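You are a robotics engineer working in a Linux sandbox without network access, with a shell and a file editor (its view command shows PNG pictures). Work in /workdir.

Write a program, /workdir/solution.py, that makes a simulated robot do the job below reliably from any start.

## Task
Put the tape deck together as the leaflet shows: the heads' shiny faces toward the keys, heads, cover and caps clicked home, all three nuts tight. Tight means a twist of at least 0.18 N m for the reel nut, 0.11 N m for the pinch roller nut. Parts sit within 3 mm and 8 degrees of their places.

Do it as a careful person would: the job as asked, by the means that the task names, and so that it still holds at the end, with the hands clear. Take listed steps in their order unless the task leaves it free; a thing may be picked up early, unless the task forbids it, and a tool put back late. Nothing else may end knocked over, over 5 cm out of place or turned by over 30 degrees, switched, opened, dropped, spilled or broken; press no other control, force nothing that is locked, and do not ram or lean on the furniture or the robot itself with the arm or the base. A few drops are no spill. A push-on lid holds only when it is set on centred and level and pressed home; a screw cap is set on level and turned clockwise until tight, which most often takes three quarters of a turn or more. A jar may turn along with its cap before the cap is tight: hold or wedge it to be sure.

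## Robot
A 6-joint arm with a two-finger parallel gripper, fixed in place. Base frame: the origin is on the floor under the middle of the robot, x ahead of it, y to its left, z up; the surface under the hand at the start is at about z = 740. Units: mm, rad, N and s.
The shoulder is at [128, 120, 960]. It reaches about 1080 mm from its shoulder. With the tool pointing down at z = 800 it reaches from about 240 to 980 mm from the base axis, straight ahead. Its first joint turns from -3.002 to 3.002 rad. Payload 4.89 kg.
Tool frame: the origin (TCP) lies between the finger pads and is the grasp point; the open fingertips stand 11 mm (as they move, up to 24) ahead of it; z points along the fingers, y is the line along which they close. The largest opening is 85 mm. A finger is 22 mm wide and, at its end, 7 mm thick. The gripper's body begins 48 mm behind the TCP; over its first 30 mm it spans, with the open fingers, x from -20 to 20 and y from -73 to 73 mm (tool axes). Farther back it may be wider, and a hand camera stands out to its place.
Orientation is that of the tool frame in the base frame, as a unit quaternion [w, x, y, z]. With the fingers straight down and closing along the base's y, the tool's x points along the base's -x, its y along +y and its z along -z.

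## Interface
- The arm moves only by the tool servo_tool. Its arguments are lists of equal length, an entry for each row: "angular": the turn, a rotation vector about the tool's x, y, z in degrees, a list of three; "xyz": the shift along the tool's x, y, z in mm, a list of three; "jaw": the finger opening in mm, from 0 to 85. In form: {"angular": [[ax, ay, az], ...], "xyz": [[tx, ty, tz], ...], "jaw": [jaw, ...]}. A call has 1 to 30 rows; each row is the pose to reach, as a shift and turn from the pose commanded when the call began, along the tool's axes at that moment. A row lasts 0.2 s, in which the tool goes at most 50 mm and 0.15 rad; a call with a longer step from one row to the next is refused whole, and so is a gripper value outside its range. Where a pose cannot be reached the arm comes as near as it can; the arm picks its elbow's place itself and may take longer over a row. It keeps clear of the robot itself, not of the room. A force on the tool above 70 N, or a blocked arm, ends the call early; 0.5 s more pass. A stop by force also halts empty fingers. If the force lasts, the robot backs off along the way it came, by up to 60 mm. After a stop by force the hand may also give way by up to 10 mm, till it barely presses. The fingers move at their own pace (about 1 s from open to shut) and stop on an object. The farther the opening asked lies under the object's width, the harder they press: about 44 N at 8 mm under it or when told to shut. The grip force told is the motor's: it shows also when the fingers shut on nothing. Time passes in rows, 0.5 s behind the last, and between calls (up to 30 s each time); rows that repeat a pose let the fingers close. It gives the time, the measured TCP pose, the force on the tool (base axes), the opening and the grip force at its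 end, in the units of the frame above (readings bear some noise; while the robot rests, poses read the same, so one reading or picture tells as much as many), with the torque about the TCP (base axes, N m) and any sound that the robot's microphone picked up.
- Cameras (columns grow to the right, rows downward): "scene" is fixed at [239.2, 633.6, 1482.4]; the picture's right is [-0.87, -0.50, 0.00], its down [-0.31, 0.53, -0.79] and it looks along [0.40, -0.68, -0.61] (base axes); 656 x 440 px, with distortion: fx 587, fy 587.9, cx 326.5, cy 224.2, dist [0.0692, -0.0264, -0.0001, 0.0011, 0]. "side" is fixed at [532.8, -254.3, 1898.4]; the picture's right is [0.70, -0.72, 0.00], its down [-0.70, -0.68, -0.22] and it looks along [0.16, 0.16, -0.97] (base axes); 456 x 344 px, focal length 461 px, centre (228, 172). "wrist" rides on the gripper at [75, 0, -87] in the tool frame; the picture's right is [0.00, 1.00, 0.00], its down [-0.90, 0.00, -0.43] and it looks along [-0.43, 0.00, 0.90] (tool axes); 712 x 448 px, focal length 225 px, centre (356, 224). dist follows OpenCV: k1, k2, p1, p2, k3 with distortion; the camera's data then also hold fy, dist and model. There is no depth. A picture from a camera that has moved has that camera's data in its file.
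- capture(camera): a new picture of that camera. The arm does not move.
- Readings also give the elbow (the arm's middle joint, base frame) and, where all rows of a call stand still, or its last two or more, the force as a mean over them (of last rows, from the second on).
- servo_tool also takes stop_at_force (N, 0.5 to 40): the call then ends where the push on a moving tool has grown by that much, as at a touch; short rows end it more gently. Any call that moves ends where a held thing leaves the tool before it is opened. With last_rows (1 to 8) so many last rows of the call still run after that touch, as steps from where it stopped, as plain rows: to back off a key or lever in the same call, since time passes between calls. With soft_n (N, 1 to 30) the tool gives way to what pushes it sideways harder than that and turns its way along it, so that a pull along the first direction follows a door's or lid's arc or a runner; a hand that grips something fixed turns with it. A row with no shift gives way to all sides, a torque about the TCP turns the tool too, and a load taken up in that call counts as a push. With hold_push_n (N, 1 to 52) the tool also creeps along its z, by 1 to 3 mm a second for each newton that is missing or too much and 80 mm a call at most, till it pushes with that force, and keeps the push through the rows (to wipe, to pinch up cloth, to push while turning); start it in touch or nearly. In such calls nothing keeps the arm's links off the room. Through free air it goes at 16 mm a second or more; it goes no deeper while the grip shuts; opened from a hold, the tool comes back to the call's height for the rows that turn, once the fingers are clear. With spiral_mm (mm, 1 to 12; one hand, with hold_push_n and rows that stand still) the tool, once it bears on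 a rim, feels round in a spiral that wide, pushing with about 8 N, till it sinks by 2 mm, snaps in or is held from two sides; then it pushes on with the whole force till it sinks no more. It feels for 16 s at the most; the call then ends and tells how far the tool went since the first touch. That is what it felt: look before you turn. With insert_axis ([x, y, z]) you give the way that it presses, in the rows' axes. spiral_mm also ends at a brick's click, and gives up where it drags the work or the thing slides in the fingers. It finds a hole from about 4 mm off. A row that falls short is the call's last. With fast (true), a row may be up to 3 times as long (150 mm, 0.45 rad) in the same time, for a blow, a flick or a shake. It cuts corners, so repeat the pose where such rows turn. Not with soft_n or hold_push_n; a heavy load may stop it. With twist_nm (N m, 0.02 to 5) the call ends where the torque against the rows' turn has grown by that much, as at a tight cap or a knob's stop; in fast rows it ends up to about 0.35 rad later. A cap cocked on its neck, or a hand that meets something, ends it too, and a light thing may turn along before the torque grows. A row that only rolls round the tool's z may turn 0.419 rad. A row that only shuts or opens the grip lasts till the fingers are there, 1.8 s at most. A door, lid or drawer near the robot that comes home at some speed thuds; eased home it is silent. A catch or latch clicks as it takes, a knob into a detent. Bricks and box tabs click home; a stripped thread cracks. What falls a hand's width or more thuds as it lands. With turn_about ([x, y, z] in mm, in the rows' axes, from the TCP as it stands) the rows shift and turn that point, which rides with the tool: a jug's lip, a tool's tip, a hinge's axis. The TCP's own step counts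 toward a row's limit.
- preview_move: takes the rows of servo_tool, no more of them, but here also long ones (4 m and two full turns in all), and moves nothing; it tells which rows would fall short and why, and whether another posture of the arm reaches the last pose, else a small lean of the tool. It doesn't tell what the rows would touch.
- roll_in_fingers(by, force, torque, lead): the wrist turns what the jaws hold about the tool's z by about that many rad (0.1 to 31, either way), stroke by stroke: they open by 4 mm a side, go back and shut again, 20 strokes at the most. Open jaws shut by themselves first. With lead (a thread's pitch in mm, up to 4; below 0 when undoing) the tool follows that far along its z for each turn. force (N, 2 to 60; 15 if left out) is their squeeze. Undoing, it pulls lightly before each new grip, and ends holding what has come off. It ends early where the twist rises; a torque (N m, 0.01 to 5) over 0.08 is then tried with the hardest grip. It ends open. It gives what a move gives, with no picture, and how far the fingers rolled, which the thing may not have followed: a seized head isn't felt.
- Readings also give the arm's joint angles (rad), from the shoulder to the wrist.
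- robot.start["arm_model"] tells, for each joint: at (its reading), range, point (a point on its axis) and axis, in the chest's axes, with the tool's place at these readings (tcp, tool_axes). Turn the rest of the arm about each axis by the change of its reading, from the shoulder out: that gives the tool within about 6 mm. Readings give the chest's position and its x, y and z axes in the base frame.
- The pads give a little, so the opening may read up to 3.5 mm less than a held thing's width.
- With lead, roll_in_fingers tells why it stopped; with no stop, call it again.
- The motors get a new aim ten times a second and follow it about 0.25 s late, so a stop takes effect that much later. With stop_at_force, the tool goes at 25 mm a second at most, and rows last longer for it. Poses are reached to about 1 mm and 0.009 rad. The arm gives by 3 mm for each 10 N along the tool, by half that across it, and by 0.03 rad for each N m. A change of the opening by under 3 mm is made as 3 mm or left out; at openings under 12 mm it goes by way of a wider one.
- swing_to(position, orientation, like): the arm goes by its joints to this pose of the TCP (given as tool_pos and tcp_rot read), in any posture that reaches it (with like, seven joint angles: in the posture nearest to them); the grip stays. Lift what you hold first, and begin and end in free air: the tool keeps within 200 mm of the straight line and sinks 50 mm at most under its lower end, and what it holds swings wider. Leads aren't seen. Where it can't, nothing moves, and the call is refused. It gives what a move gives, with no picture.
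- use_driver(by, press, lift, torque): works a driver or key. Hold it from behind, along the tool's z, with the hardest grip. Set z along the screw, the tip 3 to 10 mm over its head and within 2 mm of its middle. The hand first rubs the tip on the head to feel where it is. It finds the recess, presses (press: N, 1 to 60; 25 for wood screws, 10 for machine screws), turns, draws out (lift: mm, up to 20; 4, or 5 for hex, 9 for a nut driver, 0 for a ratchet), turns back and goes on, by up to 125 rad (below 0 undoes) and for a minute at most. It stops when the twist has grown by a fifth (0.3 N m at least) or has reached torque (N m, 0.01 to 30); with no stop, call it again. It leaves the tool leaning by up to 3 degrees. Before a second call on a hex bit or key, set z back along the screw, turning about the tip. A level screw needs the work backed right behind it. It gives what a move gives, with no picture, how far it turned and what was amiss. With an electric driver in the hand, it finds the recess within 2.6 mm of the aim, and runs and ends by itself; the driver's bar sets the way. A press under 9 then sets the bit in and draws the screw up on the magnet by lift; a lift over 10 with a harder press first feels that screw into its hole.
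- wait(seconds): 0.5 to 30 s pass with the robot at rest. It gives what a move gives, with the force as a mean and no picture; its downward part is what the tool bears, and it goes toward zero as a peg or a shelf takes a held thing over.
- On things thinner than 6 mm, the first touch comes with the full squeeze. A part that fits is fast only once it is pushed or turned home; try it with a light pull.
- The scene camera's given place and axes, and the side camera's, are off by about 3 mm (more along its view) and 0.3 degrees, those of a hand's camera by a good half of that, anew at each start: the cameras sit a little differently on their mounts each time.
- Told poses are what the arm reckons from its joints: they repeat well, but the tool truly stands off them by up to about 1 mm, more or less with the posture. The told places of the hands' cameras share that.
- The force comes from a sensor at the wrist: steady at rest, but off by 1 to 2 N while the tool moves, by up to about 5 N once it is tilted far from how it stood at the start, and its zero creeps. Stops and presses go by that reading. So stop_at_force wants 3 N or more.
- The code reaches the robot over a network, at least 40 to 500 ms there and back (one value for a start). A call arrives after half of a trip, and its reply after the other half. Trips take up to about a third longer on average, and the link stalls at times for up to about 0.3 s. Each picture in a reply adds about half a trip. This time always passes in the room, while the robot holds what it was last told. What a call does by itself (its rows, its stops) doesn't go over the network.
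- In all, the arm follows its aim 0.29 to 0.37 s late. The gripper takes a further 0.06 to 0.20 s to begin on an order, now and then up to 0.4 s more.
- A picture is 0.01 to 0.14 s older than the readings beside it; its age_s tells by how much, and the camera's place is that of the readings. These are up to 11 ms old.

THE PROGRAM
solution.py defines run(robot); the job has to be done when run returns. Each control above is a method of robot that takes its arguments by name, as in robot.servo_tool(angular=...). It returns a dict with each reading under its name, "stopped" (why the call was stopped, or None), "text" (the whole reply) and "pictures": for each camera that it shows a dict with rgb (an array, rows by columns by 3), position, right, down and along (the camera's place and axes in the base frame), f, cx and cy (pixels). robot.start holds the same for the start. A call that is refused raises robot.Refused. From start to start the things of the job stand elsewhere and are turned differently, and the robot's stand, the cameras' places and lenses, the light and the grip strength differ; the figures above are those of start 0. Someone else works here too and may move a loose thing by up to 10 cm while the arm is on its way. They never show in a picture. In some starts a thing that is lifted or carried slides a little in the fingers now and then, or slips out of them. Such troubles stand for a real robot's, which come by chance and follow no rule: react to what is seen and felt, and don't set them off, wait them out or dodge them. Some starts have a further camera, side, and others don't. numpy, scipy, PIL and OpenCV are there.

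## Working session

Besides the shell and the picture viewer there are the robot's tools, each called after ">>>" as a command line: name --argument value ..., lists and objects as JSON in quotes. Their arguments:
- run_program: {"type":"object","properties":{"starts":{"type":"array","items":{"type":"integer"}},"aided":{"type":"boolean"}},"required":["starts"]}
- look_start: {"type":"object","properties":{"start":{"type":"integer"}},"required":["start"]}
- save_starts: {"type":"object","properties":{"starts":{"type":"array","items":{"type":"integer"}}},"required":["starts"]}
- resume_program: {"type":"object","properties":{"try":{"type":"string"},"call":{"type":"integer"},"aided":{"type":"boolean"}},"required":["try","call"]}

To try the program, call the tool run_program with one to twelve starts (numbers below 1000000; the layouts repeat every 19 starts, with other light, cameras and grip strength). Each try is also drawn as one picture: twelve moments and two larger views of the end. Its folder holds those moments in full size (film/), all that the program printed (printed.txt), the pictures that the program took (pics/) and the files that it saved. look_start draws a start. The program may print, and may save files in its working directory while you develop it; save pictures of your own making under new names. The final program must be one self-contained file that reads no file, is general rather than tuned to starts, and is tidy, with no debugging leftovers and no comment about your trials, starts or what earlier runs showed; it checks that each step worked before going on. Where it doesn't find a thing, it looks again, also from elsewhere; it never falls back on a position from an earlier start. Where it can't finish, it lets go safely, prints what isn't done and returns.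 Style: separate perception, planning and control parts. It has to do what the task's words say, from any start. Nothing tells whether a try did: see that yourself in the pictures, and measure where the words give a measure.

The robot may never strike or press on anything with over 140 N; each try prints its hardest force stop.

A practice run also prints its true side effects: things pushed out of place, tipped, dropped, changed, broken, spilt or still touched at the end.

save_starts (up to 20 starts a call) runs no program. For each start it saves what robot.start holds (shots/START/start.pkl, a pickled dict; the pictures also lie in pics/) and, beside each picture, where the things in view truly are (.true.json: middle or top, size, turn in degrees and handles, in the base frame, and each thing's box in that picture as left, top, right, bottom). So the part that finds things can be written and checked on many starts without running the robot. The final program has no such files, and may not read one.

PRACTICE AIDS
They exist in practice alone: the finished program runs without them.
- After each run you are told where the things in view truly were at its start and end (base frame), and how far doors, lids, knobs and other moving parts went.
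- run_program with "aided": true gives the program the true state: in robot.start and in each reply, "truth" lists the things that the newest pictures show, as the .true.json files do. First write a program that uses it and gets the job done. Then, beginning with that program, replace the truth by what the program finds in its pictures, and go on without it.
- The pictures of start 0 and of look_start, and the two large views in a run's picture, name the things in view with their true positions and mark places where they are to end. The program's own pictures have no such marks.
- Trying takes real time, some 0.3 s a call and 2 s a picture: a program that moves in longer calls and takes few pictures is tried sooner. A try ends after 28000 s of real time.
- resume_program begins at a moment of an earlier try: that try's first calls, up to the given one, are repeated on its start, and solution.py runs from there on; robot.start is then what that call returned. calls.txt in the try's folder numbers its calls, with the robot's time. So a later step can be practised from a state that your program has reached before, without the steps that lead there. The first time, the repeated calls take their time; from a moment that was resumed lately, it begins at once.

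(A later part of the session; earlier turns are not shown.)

>>> run_program --starts '[1009,1018,1019,1020,1021,1022,1023,1024,1025,1026,1027]'

```text
start 1009: the program ran to its end; ended at 1905 s after 687 calls; force stops 0; side effects: none; picture: runs/028_start1009/film.png
truly, at the start (base frame, mm): reel platter middle [767.0, 302.0, 754.0], turned -90.0 degrees; supply reel middle [863.0, 402.0, 755.0], turned -90.0 degrees; guide roller middle [687.0, 533.0, 747.0], turned -27.0 degrees; reel platter middle [767.0, -142.0, 754.0], turned -90.0 degrees; take-up reel middle [863.0, -242.0, 755.0], turned -90.0 degrees; guide roller middle [642.0, -329.0, 752.0], turned -32.0 degrees; capstan sleeve middle [669.0, 357.0, 759.0], turned 88.0 degrees; pinch roller middle [603.0, -243.0, 755.0], turned 36.0 degrees; reel nut middle [753.0, 425.0, 757.0], turned -90.0 degrees; roller cap middle [612.0, 299.0, 755.0], turned -73.0 degrees; reel nut middle [753.0, -265.0, 757.0], turned -90.0 degrees; roller cap middle [597.0, -293.0, 755.0], turned 107.0 degrees; erase head middle [663.0, 288.0, 757.0], turned 91.0 degrees; record head middle [543.0, 366.0, 748.0], turned -82.0 degrees; playback head middle [598.0, 384.0, 757.0], turned 70.0 degrees; head cover middle [547.0, -149.0, 761.0], turned -2.0 degrees
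truly, at the end (base frame, mm): reel platter middle [787.0, 152.0, 815.0], turned 136.0 degrees; supply reel middle [788.0, 152.0, 826.0], turned 90.0 degrees; guide roller middle [685.0, 205.0, 817.0], turned 120.0 degrees; reel platter middle [787.0, 8.0, 815.0], turned 58.0 degrees; take-up reel middle [787.0, 7.0, 826.0], turned 90.0 degrees; guide roller middle [685.0, -46.0, 817.0], turned -81.0 degrees; capstan sleeve middle [689.0, 14.0, 820.0], turned 145.0 degrees; pinch roller middle [663.0, 6.0, 816.0], turned 23.0 degrees; reel nut middle [787.0, 152.0, 840.0], turned 169.0 degrees; roller cap middle [685.0, 206.0, 831.0], turned 108.0 degrees; reel nut middle [787.0, 8.0, 840.0], turned 162.0 degrees; roller cap middle [685.0, -46.0, 831.0], turned -102.0 degrees; erase head middle [682.0, 127.0, 822.0], turned -90.0 degrees; record head middle [682.0, 99.0, 823.0], turned -90.0 degrees; playback head middle [682.0, 71.0, 823.0], turned -90.0 degrees; head cover middle [682.0, 100.0, 826.0], turned 90.0 degrees
Mounted: erase head
Mounted: record head
Mounted: playback head
Mounted: head cover
Mounted: capstan sleeve
Mounted: pinch roller
Mounted: pinch roller nut
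Mounted: left guide roller
Mounted: right guide roller
Mounted: left roller cap
Mounted: right roller cap
Mounted: left reel platter
Mounted: right reel platter
Mounted: supply reel
Mounted: take-up reel
Mounted: left reel nut
Mounted: right reel nut
The tape deck is together.

start 1018: the program ran to its end; ended at 1845 s after 653 calls; force stops 0; side effects: none; picture: runs/028_start1018/film.png
truly, at the start (base frame, mm): reel platter middle [717.0, 152.0, 754.0], turned -90.0 degrees; supply reel middle [813.0, 252.0, 755.0], turned -90.0 degrees; guide roller middle [361.0, 261.0, 747.0], turned -126.0 degrees; reel platter middle [717.0, -292.0, 754.0], turned -90.0 degrees; take-up reel middle [813.0, -392.0, 755.0], turned -90.0 degrees; guide roller middle [612.0, -500.0, 747.0], turned -130.0 degrees; capstan sleeve middle [645.0, 175.0, 759.0], turned -90.0 degrees; pinch roller middle [498.0, -374.0, 746.0], turned 141.0 degrees; reel nut middle [703.0, 275.0, 757.0], turned -90.0 degrees; roller cap middle [525.0, 63.0, 746.0], turned 157.0 degrees; reel nut middle [703.0, -415.0, 757.0], turned -90.0 degrees; roller cap middle [532.0, -421.0, 749.0], turned -91.0 degrees; erase head middle [523.0, 171.0, 748.0], turned 65.0 degrees; record head middle [559.0, 272.0, 757.0], turned -142.0 degrees; playback head middle [511.0, 110.0, 748.0], turned 134.0 degrees; head cover middle [585.0, -360.0, 767.0], turned -90.0 degrees
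truly, at the end (base frame, mm): reel platter middle [737.0, 2.0, 815.0], turned 50.0 degrees; supply reel middle [737.0, 2.0, 826.0], turned -91.0 degrees; guide roller middle [635.0, 56.0, 817.0], turned 36.0 degrees; reel platter middle [737.0, -142.0, 815.0], turned 59.0 degrees; take-up reel middle [738.0, -142.0, 826.0], turned -90.0 degrees; guide roller middle [635.0, -196.0, 817.0], turned -159.0 degrees; capstan sleeve middle [639.0, -136.0, 820.0], turned -33.0 degrees; pinch roller middle [613.0, -144.0, 816.0], turned 33.0 degrees; reel nut middle [737.0, 2.0, 840.0], turned 109.0 degrees; roller cap middle [635.0, 56.0, 831.0], turned 66.0 degrees; reel nut middle [737.0, -142.0, 840.0], turned 164.0 degrees; roller cap middle [635.0, -196.0, 831.0], turned 41.0 degrees; erase head middle [632.0, -23.0, 822.0], turned -90.0 degrees; record head middle [632.0, -50.0, 823.0], turned -90.0 degrees; playback head middle [632.0, -78.0, 822.0], turned -90.0 degrees; head cover middle [632.0, -50.0, 826.0], turned -90.0 degrees
Mounted: erase head
Mounted: record head
Mounted: playback head
Mounted: head cover
Mounted: capstan sleeve
Mounted: pinch roller
Mounted: pinch roller nut
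Mounted: left guide roller
Mounted: right guide roller
Mounted: left roller cap
Mounted: right roller cap
Mounted: left reel platter
Mounted: right reel platter
Mounted: supply reel
Mounted: take-up reel
Again: the reel nut left the fingers
Mounted: left reel nut
Mounted: right reel nut
The tape deck is together.

start 1019: the program ran to its end; ended at 1917 s after 618 calls; force stops 0; side effects: none; picture: runs/028_start1019/film.png
truly, at the start (base frame, mm): reel platter middle [717.0, 202.0, 754.0], turned -90.0 degrees; supply reel middle [813.0, 302.0, 755.0], turned -90.0 degrees; guide roller middle [639.0, 439.0, 747.0], turned -39.0 degrees; reel platter middle [717.0, -242.0, 754.0], turned -90.0 degrees; take-up reel middle [892.0, -334.0, 754.0], turned 91.0 degrees; guide roller middle [536.0, -309.0, 752.0], turned 165.0 degrees; capstan sleeve middle [550.0, 325.0, 759.0], turned 101.0 degrees; pinch roller middle [505.0, -63.0, 746.0], turned -67.0 degrees; reel nut middle [703.0, 325.0, 757.0], turned -90.0 degrees; roller cap middle [457.0, 136.0, 746.0], turned -168.0 degrees; reel nut middle [443.0, -369.0, 748.0], turned -160.0 degrees; roller cap middle [597.0, -210.0, 755.0], turned 84.0 degrees; erase head middle [529.0, 296.0, 748.0], turned -169.0 degrees; record head middle [621.0, 300.0, 757.0], turned -90.0 degrees; playback head middle [589.0, 163.0, 757.0], turned 26.0 degrees; head cover middle [585.0, -310.0, 767.0], turned -90.0 degrees
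truly, at the end (base frame, mm): reel platter middle [737.0, 52.0, 815.0], turned 64.0 degrees; supply reel middle [737.0, 52.0, 826.0], turned 89.0 degrees; guide roller middle [635.0, 107.0, 817.0], turned 69.0 degrees; reel platter middle [736.0, -92.0, 815.0], turned 140.0 degrees; take-up reel middle [737.0, -91.0, 826.0], turned -90.0 degrees; guide roller middle [634.0, -146.0, 817.0], turned -145.0 degrees; capstan sleeve middle [638.0, -86.0, 820.0], turned 162.0 degrees; pinch roller middle [612.0, -94.0, 816.0], turned 163.0 degrees; reel nut middle [737.0, 52.0, 840.0], turned 162.0 degrees; roller cap middle [635.0, 106.0, 831.0], turned -4.0 degrees; reel nut middle [737.0, -92.0, 840.0], turned 85.0 degrees; roller cap middle [635.0, -146.0, 831.0], turned -106.0 degrees; erase head middle [632.0, 28.0, 823.0], turned -90.0 degrees; record head middle [632.0, 1.0, 823.0], turned -90.0 degrees; playback head middle [632.0, -28.0, 823.0], turned -90.0 degrees; head cover middle [632.0, 0.0, 826.0], turned -90.0 degrees
Mounted: erase head
Mounted: record head
Mounted: playback head
Mounted: head cover
Mounted: capstan sleeve
Mounted: pinch roller
Mounted: pinch roller nut
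Mounted: left guide roller
Mounted: right guide roller
Mounted: left roller cap
Mounted: right roller cap
Mounted: left reel platter
Mounted: right reel platter
Mounted: supply reel
Mounted: take-up reel
Mounted: left reel nut
Mounted: right reel nut
The tape deck is together.

start 1020: the program ran to its end; ended at 2083 s after 641 calls; force stops 0; side effects: none; picture: runs/028_start1020/film.png
truly, at the start (base frame, mm): reel platter middle [767.0, 252.0, 754.0], turned -90.0 degrees; supply reel middle [863.0, 352.0, 755.0], turned -90.0 degrees; guide roller middle [604.0, 388.0, 756.0], turned 101.0 degrees; reel platter middle [767.0, -192.0, 754.0], turned -90.0 degrees; take-up reel middle [863.0, -292.0, 755.0], turned -90.0 degrees; guide roller middle [571.0, -71.0, 747.0], turned 139.0 degrees; capstan sleeve middle [496.0, 311.0, 750.0], turned 88.0 degrees; pinch roller middle [586.0, -352.0, 751.0], turned 122.0 degrees; reel nut middle [753.0, 375.0, 757.0], turned -90.0 degrees; roller cap middle [655.0, 208.0, 755.0], turned -148.0 degrees; reel nut middle [518.0, -148.0, 748.0], turned 94.0 degrees; roller cap middle [674.0, -397.0, 746.0], turned -175.0 degrees; erase head middle [543.0, 361.0, 748.0], turned -46.0 degrees; record head middle [554.0, 161.0, 748.0], turned -135.0 degrees; playback head middle [594.0, 216.0, 757.0], turned 168.0 degrees; head cover middle [581.0, -252.0, 756.0], turned 94.0 degrees
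truly, at the end (base frame, mm): reel platter middle [788.0, 101.0, 815.0], turned 81.0 degrees; supply reel middle [788.0, 102.0, 826.0], turned 90.0 degrees; guide roller middle [685.0, -96.0, 817.0], turned -57.0 degrees; reel platter middle [788.0, -42.0, 815.0], turned 50.0 degrees; take-up reel middle [788.0, -42.0, 826.0], turned 90.0 degrees; guide roller middle [685.0, 156.0, 817.0], turned 35.0 degrees; capstan sleeve middle [689.0, -36.0, 820.0], turned 150.0 degrees; pinch roller middle [663.0, -44.0, 816.0], turned -100.0 degrees; reel nut middle [787.0, 102.0, 840.0], turned 165.0 degrees; roller cap middle [685.0, 156.0, 831.0], turned 34.0 degrees; reel nut middle [787.0, -42.0, 840.0], turned -13.0 degrees; roller cap middle [685.0, -96.0, 831.0], turned -12.0 degrees; erase head middle [682.0, 78.0, 823.0], turned -90.0 degrees; record head middle [682.0, 49.0, 823.0], turned -90.0 degrees; playback head middle [682.0, 22.0, 822.0], turned -90.0 degrees; head cover middle [682.0, 50.0, 826.0], turned 90.0 degrees
Mounted: erase head
Mounted: record head
Mounted: playback head
Mounted: head cover
Mounted: capstan sleeve
Mounted: pinch roller
Mounted: pinch roller nut
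Mounted: left guide roller
Mounted: right guide roller
Mounted: left roller cap
Mounted: right roller cap
Mounted: left reel platter
Mounted: right reel platter
Mounted: supply reel
Mounted: take-up reel
Again: the reel nut left the fingers
Mounted: left reel nut
Mounted: right reel nut
The tape deck is together.

start 1021: the program ran to its end; ended at 1783 s after 615 calls; force stops 0; side effects: none; picture: runs/028_start1021/film.png
truly, at the start (base frame, mm): reel platter middle [767.0, 152.0, 754.0], turned -90.0 degrees; supply reel middle [863.0, 252.0, 755.0], turned -90.0 degrees; guide roller middle [495.0, 305.0, 747.0], turned 72.0 degrees; reel platter middle [767.0, -292.0, 754.0], turned -90.0 degrees; take-up reel middle [863.0, -392.0, 755.0], turned -90.0 degrees; guide roller middle [657.0, -337.0, 756.0], turned -53.0 degrees; capstan sleeve middle [587.0, 190.0, 750.0], turned 61.0 degrees; pinch roller middle [628.0, -276.0, 755.0], turned -65.0 degrees; reel nut middle [753.0, 275.0, 757.0], turned -90.0 degrees; roller cap middle [511.0, 113.0, 746.0], turned -162.0 degrees; reel nut middle [649.0, -458.0, 757.0], turned 156.0 degrees; roller cap middle [588.0, -386.0, 750.0], turned 7.0 degrees; erase head middle [556.0, 169.0, 748.0], turned -154.0 degrees; record head middle [550.0, 205.0, 748.0], turned 180.0 degrees; playback head middle [537.0, 239.0, 748.0], turned -156.0 degrees; head cover middle [557.0, -199.0, 755.0], turned -107.0 degrees
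truly, at the end (base frame, mm): reel platter middle [788.0, 2.0, 815.0], turned 135.0 degrees; supply reel middle [788.0, 2.0, 826.0], turned 90.0 degrees; guide roller middle [685.0, 56.0, 817.0], turned -54.0 degrees; reel platter middle [787.0, -142.0, 815.0], turned 107.0 degrees; take-up reel middle [787.0, -142.0, 826.0], turned -90.0 degrees; guide roller middle [685.0, -197.0, 817.0], turned 34.0 degrees; capstan sleeve middle [690.0, -136.0, 820.0], turned 137.0 degrees; pinch roller middle [664.0, -144.0, 816.0], turned -123.0 degrees; reel nut middle [787.0, 2.0, 840.0], turned 129.0 degrees; roller cap middle [685.0, 56.0, 831.0], turned 106.0 degrees; reel nut middle [787.0, -142.0, 840.0], turned -35.0 degrees; roller cap middle [685.0, -196.0, 831.0], turned 96.0 degrees; erase head middle [682.0, -22.0, 822.0], turned -90.0 degrees; record head middle [682.0, -51.0, 823.0], turned -90.0 degrees; playback head middle [682.0, -79.0, 822.0], turned -90.0 degrees; head cover middle [682.0, -50.0, 826.0], turned -90.0 degrees
Mounted: erase head
Mounted: record head
Mounted: playback head
Mounted: head cover
Mounted: capstan sleeve
Mounted: pinch roller
Mounted: pinch roller nut
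Mounted: left guide roller
Mounted: right guide roller
Mounted: left roller cap
Mounted: right roller cap
Mounted: left reel platter
Mounted: right reel platter
Mounted: supply reel
Again: the take-up reel has moved
Mounted: take-up reel
Mounted: left reel nut
Mounted: right reel nut
The tape deck is together.

start 1022: the program ran to its end; ended at 2036 s after 723 calls; force stops 0; side effects: none; picture: runs/028_start1022/film.png
truly, at the start (base frame, mm): reel platter middle [767.0, 202.0, 754.0], turned -90.0 degrees; supply reel middle [863.0, 302.0, 755.0], turned -90.0 degrees; guide roller middle [508.0, -22.0, 747.0], turned -73.0 degrees; reel platter middle [767.0, -242.0, 754.0], turned -90.0 degrees; take-up reel middle [863.0, -342.0, 755.0], turned -90.0 degrees; guide roller middle [658.0, -255.0, 756.0], turned 102.0 degrees; capstan sleeve middle [633.0, 176.0, 759.0], turned -157.0 degrees; pinch roller middle [629.0, -444.0, 746.0], turned -14.0 degrees; reel nut middle [753.0, 325.0, 757.0], turned -90.0 degrees; roller cap middle [611.0, 247.0, 755.0], turned 20.0 degrees; reel nut middle [753.0, -365.0, 757.0], turned -90.0 degrees; roller cap middle [532.0, -162.0, 746.0], turned 147.0 degrees; erase head middle [568.0, 227.0, 748.0], turned 109.0 degrees; record head middle [542.0, 286.0, 748.0], turned -166.0 degrees; playback head middle [586.0, 130.0, 752.0], turned 173.0 degrees; head cover middle [558.0, -307.0, 756.0], turned -109.0 degrees
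truly, at the end (base frame, mm): reel platter middle [787.0, 53.0, 815.0], turned 136.0 degrees; supply reel middle [787.0, 53.0, 826.0], turned 90.0 degrees; guide roller middle [684.0, -145.0, 817.0], turned -163.0 degrees; reel platter middle [787.0, -92.0, 815.0], turned 79.0 degrees; take-up reel middle [786.0, -91.0, 826.0], turned 90.0 degrees; guide roller middle [685.0, 107.0, 817.0], turned 12.0 degrees; capstan sleeve middle [689.0, -85.0, 820.0], turned 158.0 degrees; pinch roller middle [663.0, -93.0, 816.0], turned -90.0 degrees; reel nut middle [787.0, 53.0, 840.0], turned -177.0 degrees; roller cap middle [685.0, 107.0, 831.0], turned 115.0 degrees; reel nut middle [787.0, -91.0, 840.0], turned 170.0 degrees; roller cap middle [685.0, -145.0, 831.0], turned 55.0 degrees; erase head middle [682.0, 28.0, 822.0], turned -90.0 degrees; record head middle [682.0, 0.0, 822.0], turned -90.0 degrees; playback head middle [682.0, -27.0, 822.0], turned -90.0 degrees; head cover middle [682.0, 1.0, 826.0], turned -90.0 degrees
Mounted: erase head
Mounted: record head
Mounted: playback head
Mounted: head cover
Mounted: capstan sleeve
Mounted: pinch roller
Mounted: pinch roller nut
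Mounted: left guide roller
Mounted: right guide roller
Again: the roller cap has moved
Again: the roller cap left the fingers
Mounted: left roller cap
Mounted: right roller cap
Mounted: left reel platter
Mounted: right reel platter
Mounted: supply reel
Mounted: take-up reel
Again: the reel nut left the fingers
Mounted: left reel nut
Mounted: right reel nut
The tape deck is together.

start 1023: the program ran to its end; ended at 1835 s after 669 calls; force stops 0; side effects: none; picture: runs/028_start1023/film.png
truly, at the start (base frame, mm): reel platter middle [717.0, 202.0, 754.0], turned -90.0 degrees; supply reel middle [894.0, 302.0, 754.0], turned -7.0 degrees; guide roller middle [539.0, 431.0, 747.0], turned -112.0 degrees; reel platter middle [492.0, -45.0, 745.0], turned -162.0 degrees; take-up reel middle [813.0, -342.0, 755.0], turned -90.0 degrees; guide roller middle [592.0, -213.0, 756.0], turned -162.0 degrees; capstan sleeve middle [596.0, 166.0, 759.0], turned 5.0 degrees; pinch roller middle [539.0, -413.0, 753.0], turned 38.0 degrees; reel nut middle [703.0, 325.0, 757.0], turned -90.0 degrees; roller cap middle [432.0, 123.0, 746.0], turned 119.0 degrees; reel nut middle [403.0, -252.0, 748.0], turned 6.0 degrees; roller cap middle [645.0, -330.0, 755.0], turned -90.0 degrees; erase head middle [511.0, 118.0, 748.0], turned -95.0 degrees; record head middle [521.0, 293.0, 748.0], turned -61.0 degrees; playback head middle [618.0, 309.0, 757.0], turned 169.0 degrees; head cover middle [518.0, -349.0, 762.0], turned 177.0 degrees
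truly, at the end (base frame, mm): reel platter middle [738.0, 53.0, 815.0], turned 103.0 degrees; supply reel middle [738.0, 52.0, 826.0], turned -93.0 degrees; guide roller middle [636.0, -146.0, 817.0], turned 144.0 degrees; reel platter middle [738.0, -91.0, 815.0], turned 62.0 degrees; take-up reel middle [738.0, -91.0, 826.0], turned 90.0 degrees; guide roller middle [636.0, 106.0, 817.0], turned 15.0 degrees; capstan sleeve middle [640.0, -86.0, 820.0], turned -26.0 degrees; pinch roller middle [614.0, -93.0, 816.0], turned -83.0 degrees; reel nut middle [738.0, 52.0, 840.0], turned 161.0 degrees; roller cap middle [636.0, 106.0, 831.0], turned 26.0 degrees; reel nut middle [738.0, -92.0, 840.0], turned -106.0 degrees; roller cap middle [636.0, -146.0, 831.0], turned 78.0 degrees; erase head middle [633.0, 28.0, 822.0], turned -90.0 degrees; record head middle [633.0, 0.0, 822.0], turned -90.0 degrees; playback head middle [633.0, -28.0, 823.0], turned -90.0 degrees; head cover middle [633.0, 0.0, 826.0], turned -90.0 degrees
Mounted: erase head
Mounted: record head
Mounted: playback head
Again: the head cover has moved
Mounted: head cover
Mounted: capstan sleeve
Mounted: pinch roller
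Mounted: pinch roller nut
Mounted: left guide roller
Mounted: right guide roller
Mounted: left roller cap
Mounted: right roller cap
Again: the reel platter left the fingers
Mounted: left reel platter
Mounted: right reel platter
Mounted: supply reel
Mounted: take-up reel
Mounted: left reel nut
Mounted: right reel nut
The tape deck is together.

start 1024: the program ran to its end; ended at 1697 s after 767 calls; force stops 0; side effects: none; picture: runs/028_start1024/film.png
truly, at the start (base frame, mm): reel platter middle [717.0, 202.0, 754.0], turned -90.0 degrees; supply reel middle [813.0, 302.0, 755.0], turned -90.0 degrees; guide roller middle [607.0, 438.0, 747.0], turned -47.0 degrees; reel platter middle [717.0, -242.0, 754.0], turned -90.0 degrees; take-up reel middle [813.0, -342.0, 755.0], turned -90.0 degrees; guide roller middle [444.0, -140.0, 747.0], turned -107.0 degrees; capstan sleeve middle [547.0, 223.0, 759.0], turned 134.0 degrees; pinch roller middle [487.0, -85.0, 746.0], turned -174.0 degrees; reel nut middle [703.0, 325.0, 757.0], turned -90.0 degrees; roller cap middle [426.0, 148.0, 746.0], turned -50.0 degrees; reel nut middle [512.0, -246.0, 748.0], turned 3.0 degrees; roller cap middle [513.0, -343.0, 746.0], turned -130.0 degrees; erase head middle [511.0, 307.0, 748.0], turned -99.0 degrees; record head middle [525.0, 258.0, 748.0], turned -155.0 degrees; playback head middle [615.0, 240.0, 757.0], turned -151.0 degrees; head cover middle [585.0, -310.0, 767.0], turned -90.0 degrees
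truly, at the end (base frame, mm): reel platter middle [717.0, 202.0, 754.0], turned -90.0 degrees; supply reel middle [813.0, 302.0, 755.0], turned -90.0 degrees; guide roller middle [635.0, -146.0, 817.0], turned 148.0 degrees; reel platter middle [717.0, -242.0, 754.0], turned -90.0 degrees; take-up reel middle [813.0, -342.0, 755.0], turned -90.0 degrees; guide roller middle [635.0, 105.0, 817.0], turned 78.0 degrees; capstan sleeve middle [639.0, -86.0, 820.0], turned -168.0 degrees; pinch roller middle [614.0, -94.0, 816.0], turned 49.0 degrees; reel nut middle [703.0, 325.0, 757.0], turned -90.0 degrees; roller cap middle [635.0, 106.0, 831.0], turned 141.0 degrees; reel nut middle [512.0, -246.0, 748.0], turned 3.0 degrees; roller cap middle [618.0, -212.0, 758.0], turned -57.0 degrees; erase head middle [632.0, 27.0, 823.0], turned -90.0 degrees; record head middle [632.0, 0.0, 822.0], turned -90.0 degrees; playback head middle [632.0, -28.0, 822.0], turned -90.0 degrees; head cover middle [632.0, 0.0, 826.0], turned -90.0 degrees
Mounted: erase head
Mounted: record head
Mounted: playback head
Mounted: head cover
Mounted: capstan sleeve
Mounted: pinch roller
Mounted: pinch roller nut
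Mounted: left guide roller
Mounted: right guide roller
Mounted: left roller cap
Again: the roller cap left the fingers
Again: the roller cap left the fingers
Stopped: the right roller cap could not be mounted
Not done: right roller cap, left reel platter, right reel platter, supply reel, take-up reel, left reel nut, right reel nut

start 1025: the program ran to its end; ended at 1663 s after 594 calls; force stops 0; side effects: none; picture: runs/028_start1025/film.png
truly, at the start (base frame, mm): reel platter middle [817.0, 252.0, 754.0], turned -90.0 degrees; supply reel middle [913.0, 352.0, 755.0], turned -90.0 degrees; guide roller middle [765.0, 478.0, 747.0], turned -23.0 degrees; reel platter middle [817.0, -192.0, 754.0], turned -90.0 degrees; take-up reel middle [913.0, -292.0, 755.0], turned -90.0 degrees; guide roller middle [588.0, -203.0, 747.0], turned 158.0 degrees; capstan sleeve middle [546.0, 175.0, 750.0], turned 142.0 degrees; pinch roller middle [745.0, -225.0, 755.0], turned -90.0 degrees; reel nut middle [803.0, 375.0, 757.0], turned -90.0 degrees; roller cap middle [580.0, 223.0, 746.0], turned 3.0 degrees; reel nut middle [667.0, -397.0, 748.0], turned 92.0 degrees; roller cap middle [719.0, -394.0, 746.0], turned -169.0 degrees; erase head middle [655.0, 375.0, 757.0], turned 29.0 degrees; record head middle [718.0, 375.0, 757.0], turned 130.0 degrees; playback head middle [731.0, 218.0, 757.0], turned 40.0 degrees; head cover middle [685.0, -260.0, 767.0], turned -90.0 degrees
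truly, at the end (base frame, mm): reel platter middle [837.0, 103.0, 815.0], turned 116.0 degrees; supply reel middle [837.0, 103.0, 826.0], turned -89.0 degrees; guide roller middle [734.0, 156.0, 817.0], turned 155.0 degrees; reel platter middle [837.0, -41.0, 815.0], turned 89.0 degrees; take-up reel middle [837.0, -41.0, 826.0], turned 90.0 degrees; guide roller middle [735.0, -95.0, 817.0], turned -37.0 degrees; capstan sleeve middle [739.0, -35.0, 820.0], turned -157.0 degrees; pinch roller middle [713.0, -44.0, 816.0], turned -91.0 degrees; reel nut middle [837.0, 102.0, 840.0], turned 165.0 degrees; roller cap middle [735.0, 156.0, 831.0], turned -148.0 degrees; reel nut middle [837.0, -42.0, 840.0], turned -93.0 degrees; roller cap middle [735.0, -96.0, 831.0], turned -8.0 degrees; erase head middle [732.0, 78.0, 822.0], turned -90.0 degrees; record head middle [732.0, 50.0, 823.0], turned -90.0 degrees; playback head middle [732.0, 22.0, 822.0], turned -90.0 degrees; head cover middle [732.0, 50.0, 826.0], turned -90.0 degrees
Mounted: erase head
Mounted: record head
Mounted: playback head
Mounted: head cover
Mounted: capstan sleeve
Mounted: pinch roller
Mounted: pinch roller nut
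Mounted: left guide roller
Mounted: right guide roller
Mounted: left roller cap
Mounted: right roller cap
Mounted: left reel platter
Mounted: right reel platter
Mounted: supply reel
Mounted: take-up reel
Mounted: left reel nut
Mounted: right reel nut
The tape deck is together.

start 1026: the program ran to its end; ended at 1808 s after 647 calls; force stops 0; side effects: none; picture: runs/028_start1026/film.png
truly, at the start (base frame, mm): reel platter middle [817.0, 152.0, 754.0], turned -90.0 degrees; supply reel middle [913.0, 252.0, 755.0], turned -90.0 degrees; guide roller middle [565.0, -15.0, 747.0], turned -17.0 degrees; reel platter middle [535.0, -144.0, 745.0], turned 99.0 degrees; take-up reel middle [913.0, -392.0, 755.0], turned -90.0 degrees; guide roller middle [646.0, -452.0, 756.0], turned -127.0 degrees; capstan sleeve middle [650.0, 256.0, 759.0], turned -61.0 degrees; pinch roller middle [598.0, -109.0, 746.0], turned 12.0 degrees; reel nut middle [803.0, 275.0, 757.0], turned -90.0 degrees; roller cap middle [719.0, 124.0, 755.0], turned -111.0 degrees; reel nut middle [594.0, -369.0, 748.0], turned -121.0 degrees; roller cap middle [551.0, -231.0, 746.0], turned 138.0 degrees; erase head middle [631.0, 107.0, 751.0], turned 180.0 degrees; record head middle [596.0, 175.0, 748.0], turned -101.0 degrees; playback head middle [585.0, 137.0, 748.0], turned 56.0 degrees; head cover middle [685.0, -360.0, 767.0], turned -90.0 degrees
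truly, at the end (base frame, mm): reel platter middle [838.0, 1.0, 815.0], turned 92.0 degrees; supply reel middle [837.0, 1.0, 826.0], turned -90.0 degrees; guide roller middle [736.0, 55.0, 817.0], turned -136.0 degrees; reel platter middle [837.0, -142.0, 815.0], turned -69.0 degrees; take-up reel middle [838.0, -143.0, 826.0], turned -91.0 degrees; guide roller middle [736.0, -197.0, 817.0], turned -82.0 degrees; capstan sleeve middle [740.0, -137.0, 820.0], turned 0.0 degrees; pinch roller middle [713.0, -145.0, 816.0], turned -115.0 degrees; reel nut middle [838.0, 1.0, 840.0], turned 132.0 degrees; roller cap middle [736.0, 55.0, 831.0], turned 65.0 degrees; reel nut middle [838.0, -143.0, 840.0], turned 123.0 degrees; roller cap middle [736.0, -197.0, 831.0], turned -13.0 degrees; erase head middle [733.0, -23.0, 822.0], turned -90.0 degrees; record head middle [733.0, -51.0, 822.0], turned -90.0 degrees; playback head middle [733.0, -79.0, 822.0], turned -90.0 degrees; head cover middle [733.0, -51.0, 826.0], turned -90.0 degrees
Mounted: erase head
Mounted: record head
Mounted: playback head
Mounted: head cover
Mounted: capstan sleeve
Mounted: pinch roller
Mounted: pinch roller nut
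Mounted: left guide roller
Mounted: right guide roller
Mounted: left roller cap
Mounted: right roller cap
Mounted: left reel platter
Mounted: right reel platter
Mounted: supply reel
Mounted: take-up reel
Mounted: left reel nut
Mounted: right reel nut
The tape deck is together.

start 1027: the program ran to its end; ended at 2061 s after 651 calls; force stops 0; side effects: none; picture: runs/028_start1027/film.png
truly, at the start (base frame, mm): reel platter middle [817.0, 202.0, 754.0], turned -90.0 degrees; supply reel middle [913.0, 302.0, 755.0], turned -90.0 degrees; guide roller middle [638.0, 417.0, 747.0], turned -21.0 degrees; reel platter middle [817.0, -242.0, 754.0], turned -90.0 degrees; take-up reel middle [913.0, -342.0, 755.0], turned -90.0 degrees; guide roller middle [601.0, -249.0, 747.0], turned 52.0 degrees; capstan sleeve middle [604.0, 292.0, 750.0], turned -11.0 degrees; pinch roller middle [528.0, -210.0, 746.0], turned 158.0 degrees; reel nut middle [950.0, 203.0, 757.0], turned -11.0 degrees; roller cap middle [573.0, 118.0, 746.0], turned 108.0 degrees; reel nut middle [633.0, -331.0, 752.0], turned 91.0 degrees; roller cap middle [625.0, -159.0, 746.0], turned 114.0 degrees; erase head middle [654.0, 304.0, 757.0], turned 62.0 degrees; record head middle [649.0, 160.0, 757.0], turned 82.0 degrees; playback head middle [599.0, 159.0, 748.0], turned -160.0 degrees; head cover middle [644.0, -421.0, 757.0], turned 161.0 degrees
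truly, at the end (base frame, mm): reel platter middle [837.0, 52.0, 815.0], turned 138.0 degrees; supply reel middle [837.0, 52.0, 826.0], turned 90.0 degrees; guide roller middle [735.0, 106.0, 817.0], turned -127.0 degrees; reel platter middle [837.0, -93.0, 815.0], turned 60.0 degrees; take-up reel middle [837.0, -92.0, 826.0], turned 91.0 degrees; guide roller middle [735.0, -146.0, 817.0], turned -179.0 degrees; capstan sleeve middle [739.0, -86.0, 820.0], turned 48.0 degrees; pinch roller middle [713.0, -94.0, 816.0], turned 173.0 degrees; reel nut middle [837.0, 52.0, 840.0], turned 133.0 degrees; roller cap middle [735.0, 106.0, 831.0], turned -87.0 degrees; reel nut middle [837.0, -92.0, 840.0], turned -11.0 degrees; roller cap middle [735.0, -146.0, 831.0], turned 12.0 degrees; erase head middle [732.0, 28.0, 823.0], turned -90.0 degrees; record head middle [732.0, 0.0, 822.0], turned -90.0 degrees; playback head middle [732.0, -28.0, 823.0], turned -90.0 degrees; head cover middle [732.0, 0.0, 826.0], turned -90.0 degrees
Mounted: erase head
Mounted: record head
Mounted: playback head
Mounted: head cover
Mounted: capstan sleeve
Mounted: pinch roller
Mounted: pinch roller nut
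Mounted: left guide roller
Mounted: right guide roller
Mounted: left roller cap
Mounted: right roller cap
Mounted: left reel platter
Mounted: right reel platter
Mounted: supply reel
Mounted: take-up reel
Mounted: left reel nut
Mounted: right reel nut
The tape deck is together.
```

```bash
cd /workdir; ls runs/028_start1024; cat runs/028_start1024/printed.txt; tail -330 runs/028_start1024/calls.txt | cut -c1-200 | head -150
```

```text
calls.txt
film
film.png
pics
printed.txt
solution.py
Mounted: erase head
Mounted: record head
Mounted: playback head
Mounted: head cover
Mounted: capstan sleeve
Mounted: pinch roller
Mounted: pinch roller nut
Mounted: left guide roller
Mounted: right guide roller
Mounted: left roller cap
Again: the roller cap left the fingers
Again: the roller cap left the fingers
Stopped: the right roller cap could not be mounted
Not done: right roller cap, left reel platter, right reel platter, supply reel, take-up reel, left reel nut, right reel nut
438 1049.5 s capture
439 1059.5 s servo_tool
440 1065.9 s servo_tool
441 1066.1 s capture
442 1068.5 s servo_tool
443 1069.9 s servo_tool
444 1071.3 s servo_tool
445 1078.2 s servo_tool
446 1080.8 s servo_tool
447 1080.9 s capture
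448 1082.3 s servo_tool
449 1085.7 s servo_tool
450 1087.5 s servo_tool
451 1088.9 s servo_tool
452 1090.9 s servo_tool
453 1092.3 s servo_tool
454 1092.4 s capture
455 1094.9 s servo_tool
456 1095.0 s capture
457 1096.7 s servo_tool
458 1096.9 s capture
459 1100.2 s servo_tool
460 1106.9 s servo_tool
461 1107.0 s capture
462 1109.5 s servo_tool
463 1110.9 s servo_tool
464 1112.3 s servo_tool
465 1116.3 s servo_tool
466 1118.6 s servo_tool
467 1121.6 s servo_tool
468 1121.7 s capture
469 1123.2 s servo_tool
470 1123.4 s capture
471 1126.3 s servo_tool
472 1126.4 s capture
473 1127.9 s servo_tool
474 1128.1 s capture
475 1131.7 s servo_tool
476 1131.9 s capture
477 1133.6 s servo_tool
478 1133.7 s capture
479 1136.2 s servo_tool
480 1136.4 s capture
481 1145.4 s servo_tool
482 1148.2 s servo_tool
483 1151.0 s servo_tool
484 1157.2 s servo_tool
485 1159.1 s servo_tool
486 1161.3 s servo_tool
487 1164.9 s servo_tool
488 1165.1 s capture
489 1166.6 s servo_tool
490 1166.7 s capture
491 1168.2 s servo_tool
492 1168.4 s capture
493 1172.5 s servo_tool
494 1172.7 s capture
495 1174.2 s servo_tool
496 1174.3 s capture
497 1177.0 s servo_tool
498 1177.2 s capture
499 1178.7 s servo_tool
500 1178.8 s capture
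501 1182.6 s servo_tool
502 1182.8 s capture
503 1184.3 s servo_tool
504 1184.4 s capture
505 1185.9 s servo_tool
506 1186.1 s capture
507 1194.6 s servo_tool
508 1197.8 s servo_tool
509 1200.7 s servo_tool
510 1206.9 s servo_tool
511 1208.7 s servo_tool
512 1211.0 s servo_tool
513 1214.6 s servo_tool
514 1214.7 s capture
515 1216.2 s servo_tool
516 1216.4 s capture
517 1217.9 s servo_tool
518 1218.0 s capture
519 1222.2 s servo_tool
520 1222.3 s capture
521 1223.9 s servo_tool
522 1224.1 s capture
523 1226.8 s servo_tool
524 1226.9 s capture
525 1228.4 s servo_tool
526 1228.6 s capture
527 1232.2 s servo_tool
528 1232.3 s capture
529 1234.0 s servo_tool
530 1234.2 s capture
531 1236.7 s servo_tool
532 1236.8 s capture
533 1245.1 s servo_tool
534 1247.9 s servo_tool
535 1250.9 s servo_tool
536 1257.1 s servo_tool
537 1258.9 s servo_tool
538 1261.2 s servo_tool
539 1264.8 s servo_tool
540 1265.0 s capture
541 1266.4 s servo_tool
542 1266.6 s capture
543 1268.1 s servo_tool
544 1268.2 s capture
545 1272.4 s servo_tool
546 1272.5 s capture
547 1274.0 s servo_tool
548 1274.2 s capture
549 1276.9 s servo_tool
550 1277.1 s capture
551 1278.6 s servo_tool
552 1278.8 s capture
553 1282.5 s servo_tool
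554 1282.6 s capture
555 1284.3 s servo_tool
556 1284.5 s capture
557 1286.2 s servo_tool
558 1286.3 s capture
559 1296.9 s servo_tool
560 1299.7 s servo_tool
561 1302.5 s servo_tool
562 1308.7 s servo_tool
563 1310.5 s servo_tool
564 1312.8 s servo_tool
565 1316.4 s servo_tool
566 1316.6 s capture
567 1318.0 s servo_tool
568 1318.2 s capture
569 1319.7 s servo_tool
570 1319.9 s capture
571 1324.1 s servo_tool
572 1324.2 s capture
573 1325.7 s servo_tool
574 1325.9 s capture
575 1328.6 s servo_tool
576 1328.8 s capture
577 1330.3 s servo_tool
578 1330.4 s capture
579 1334.1 s servo_tool
580 1334.3 s capture
581 1336.0 s servo_tool
582 1336.1 s capture
583 1338.7 s servo_tool
584 1338.8 s capture
585 1349.5 s servo_tool
586 1352.3 s servo_tool
587 1355.2 s servo_tool
```

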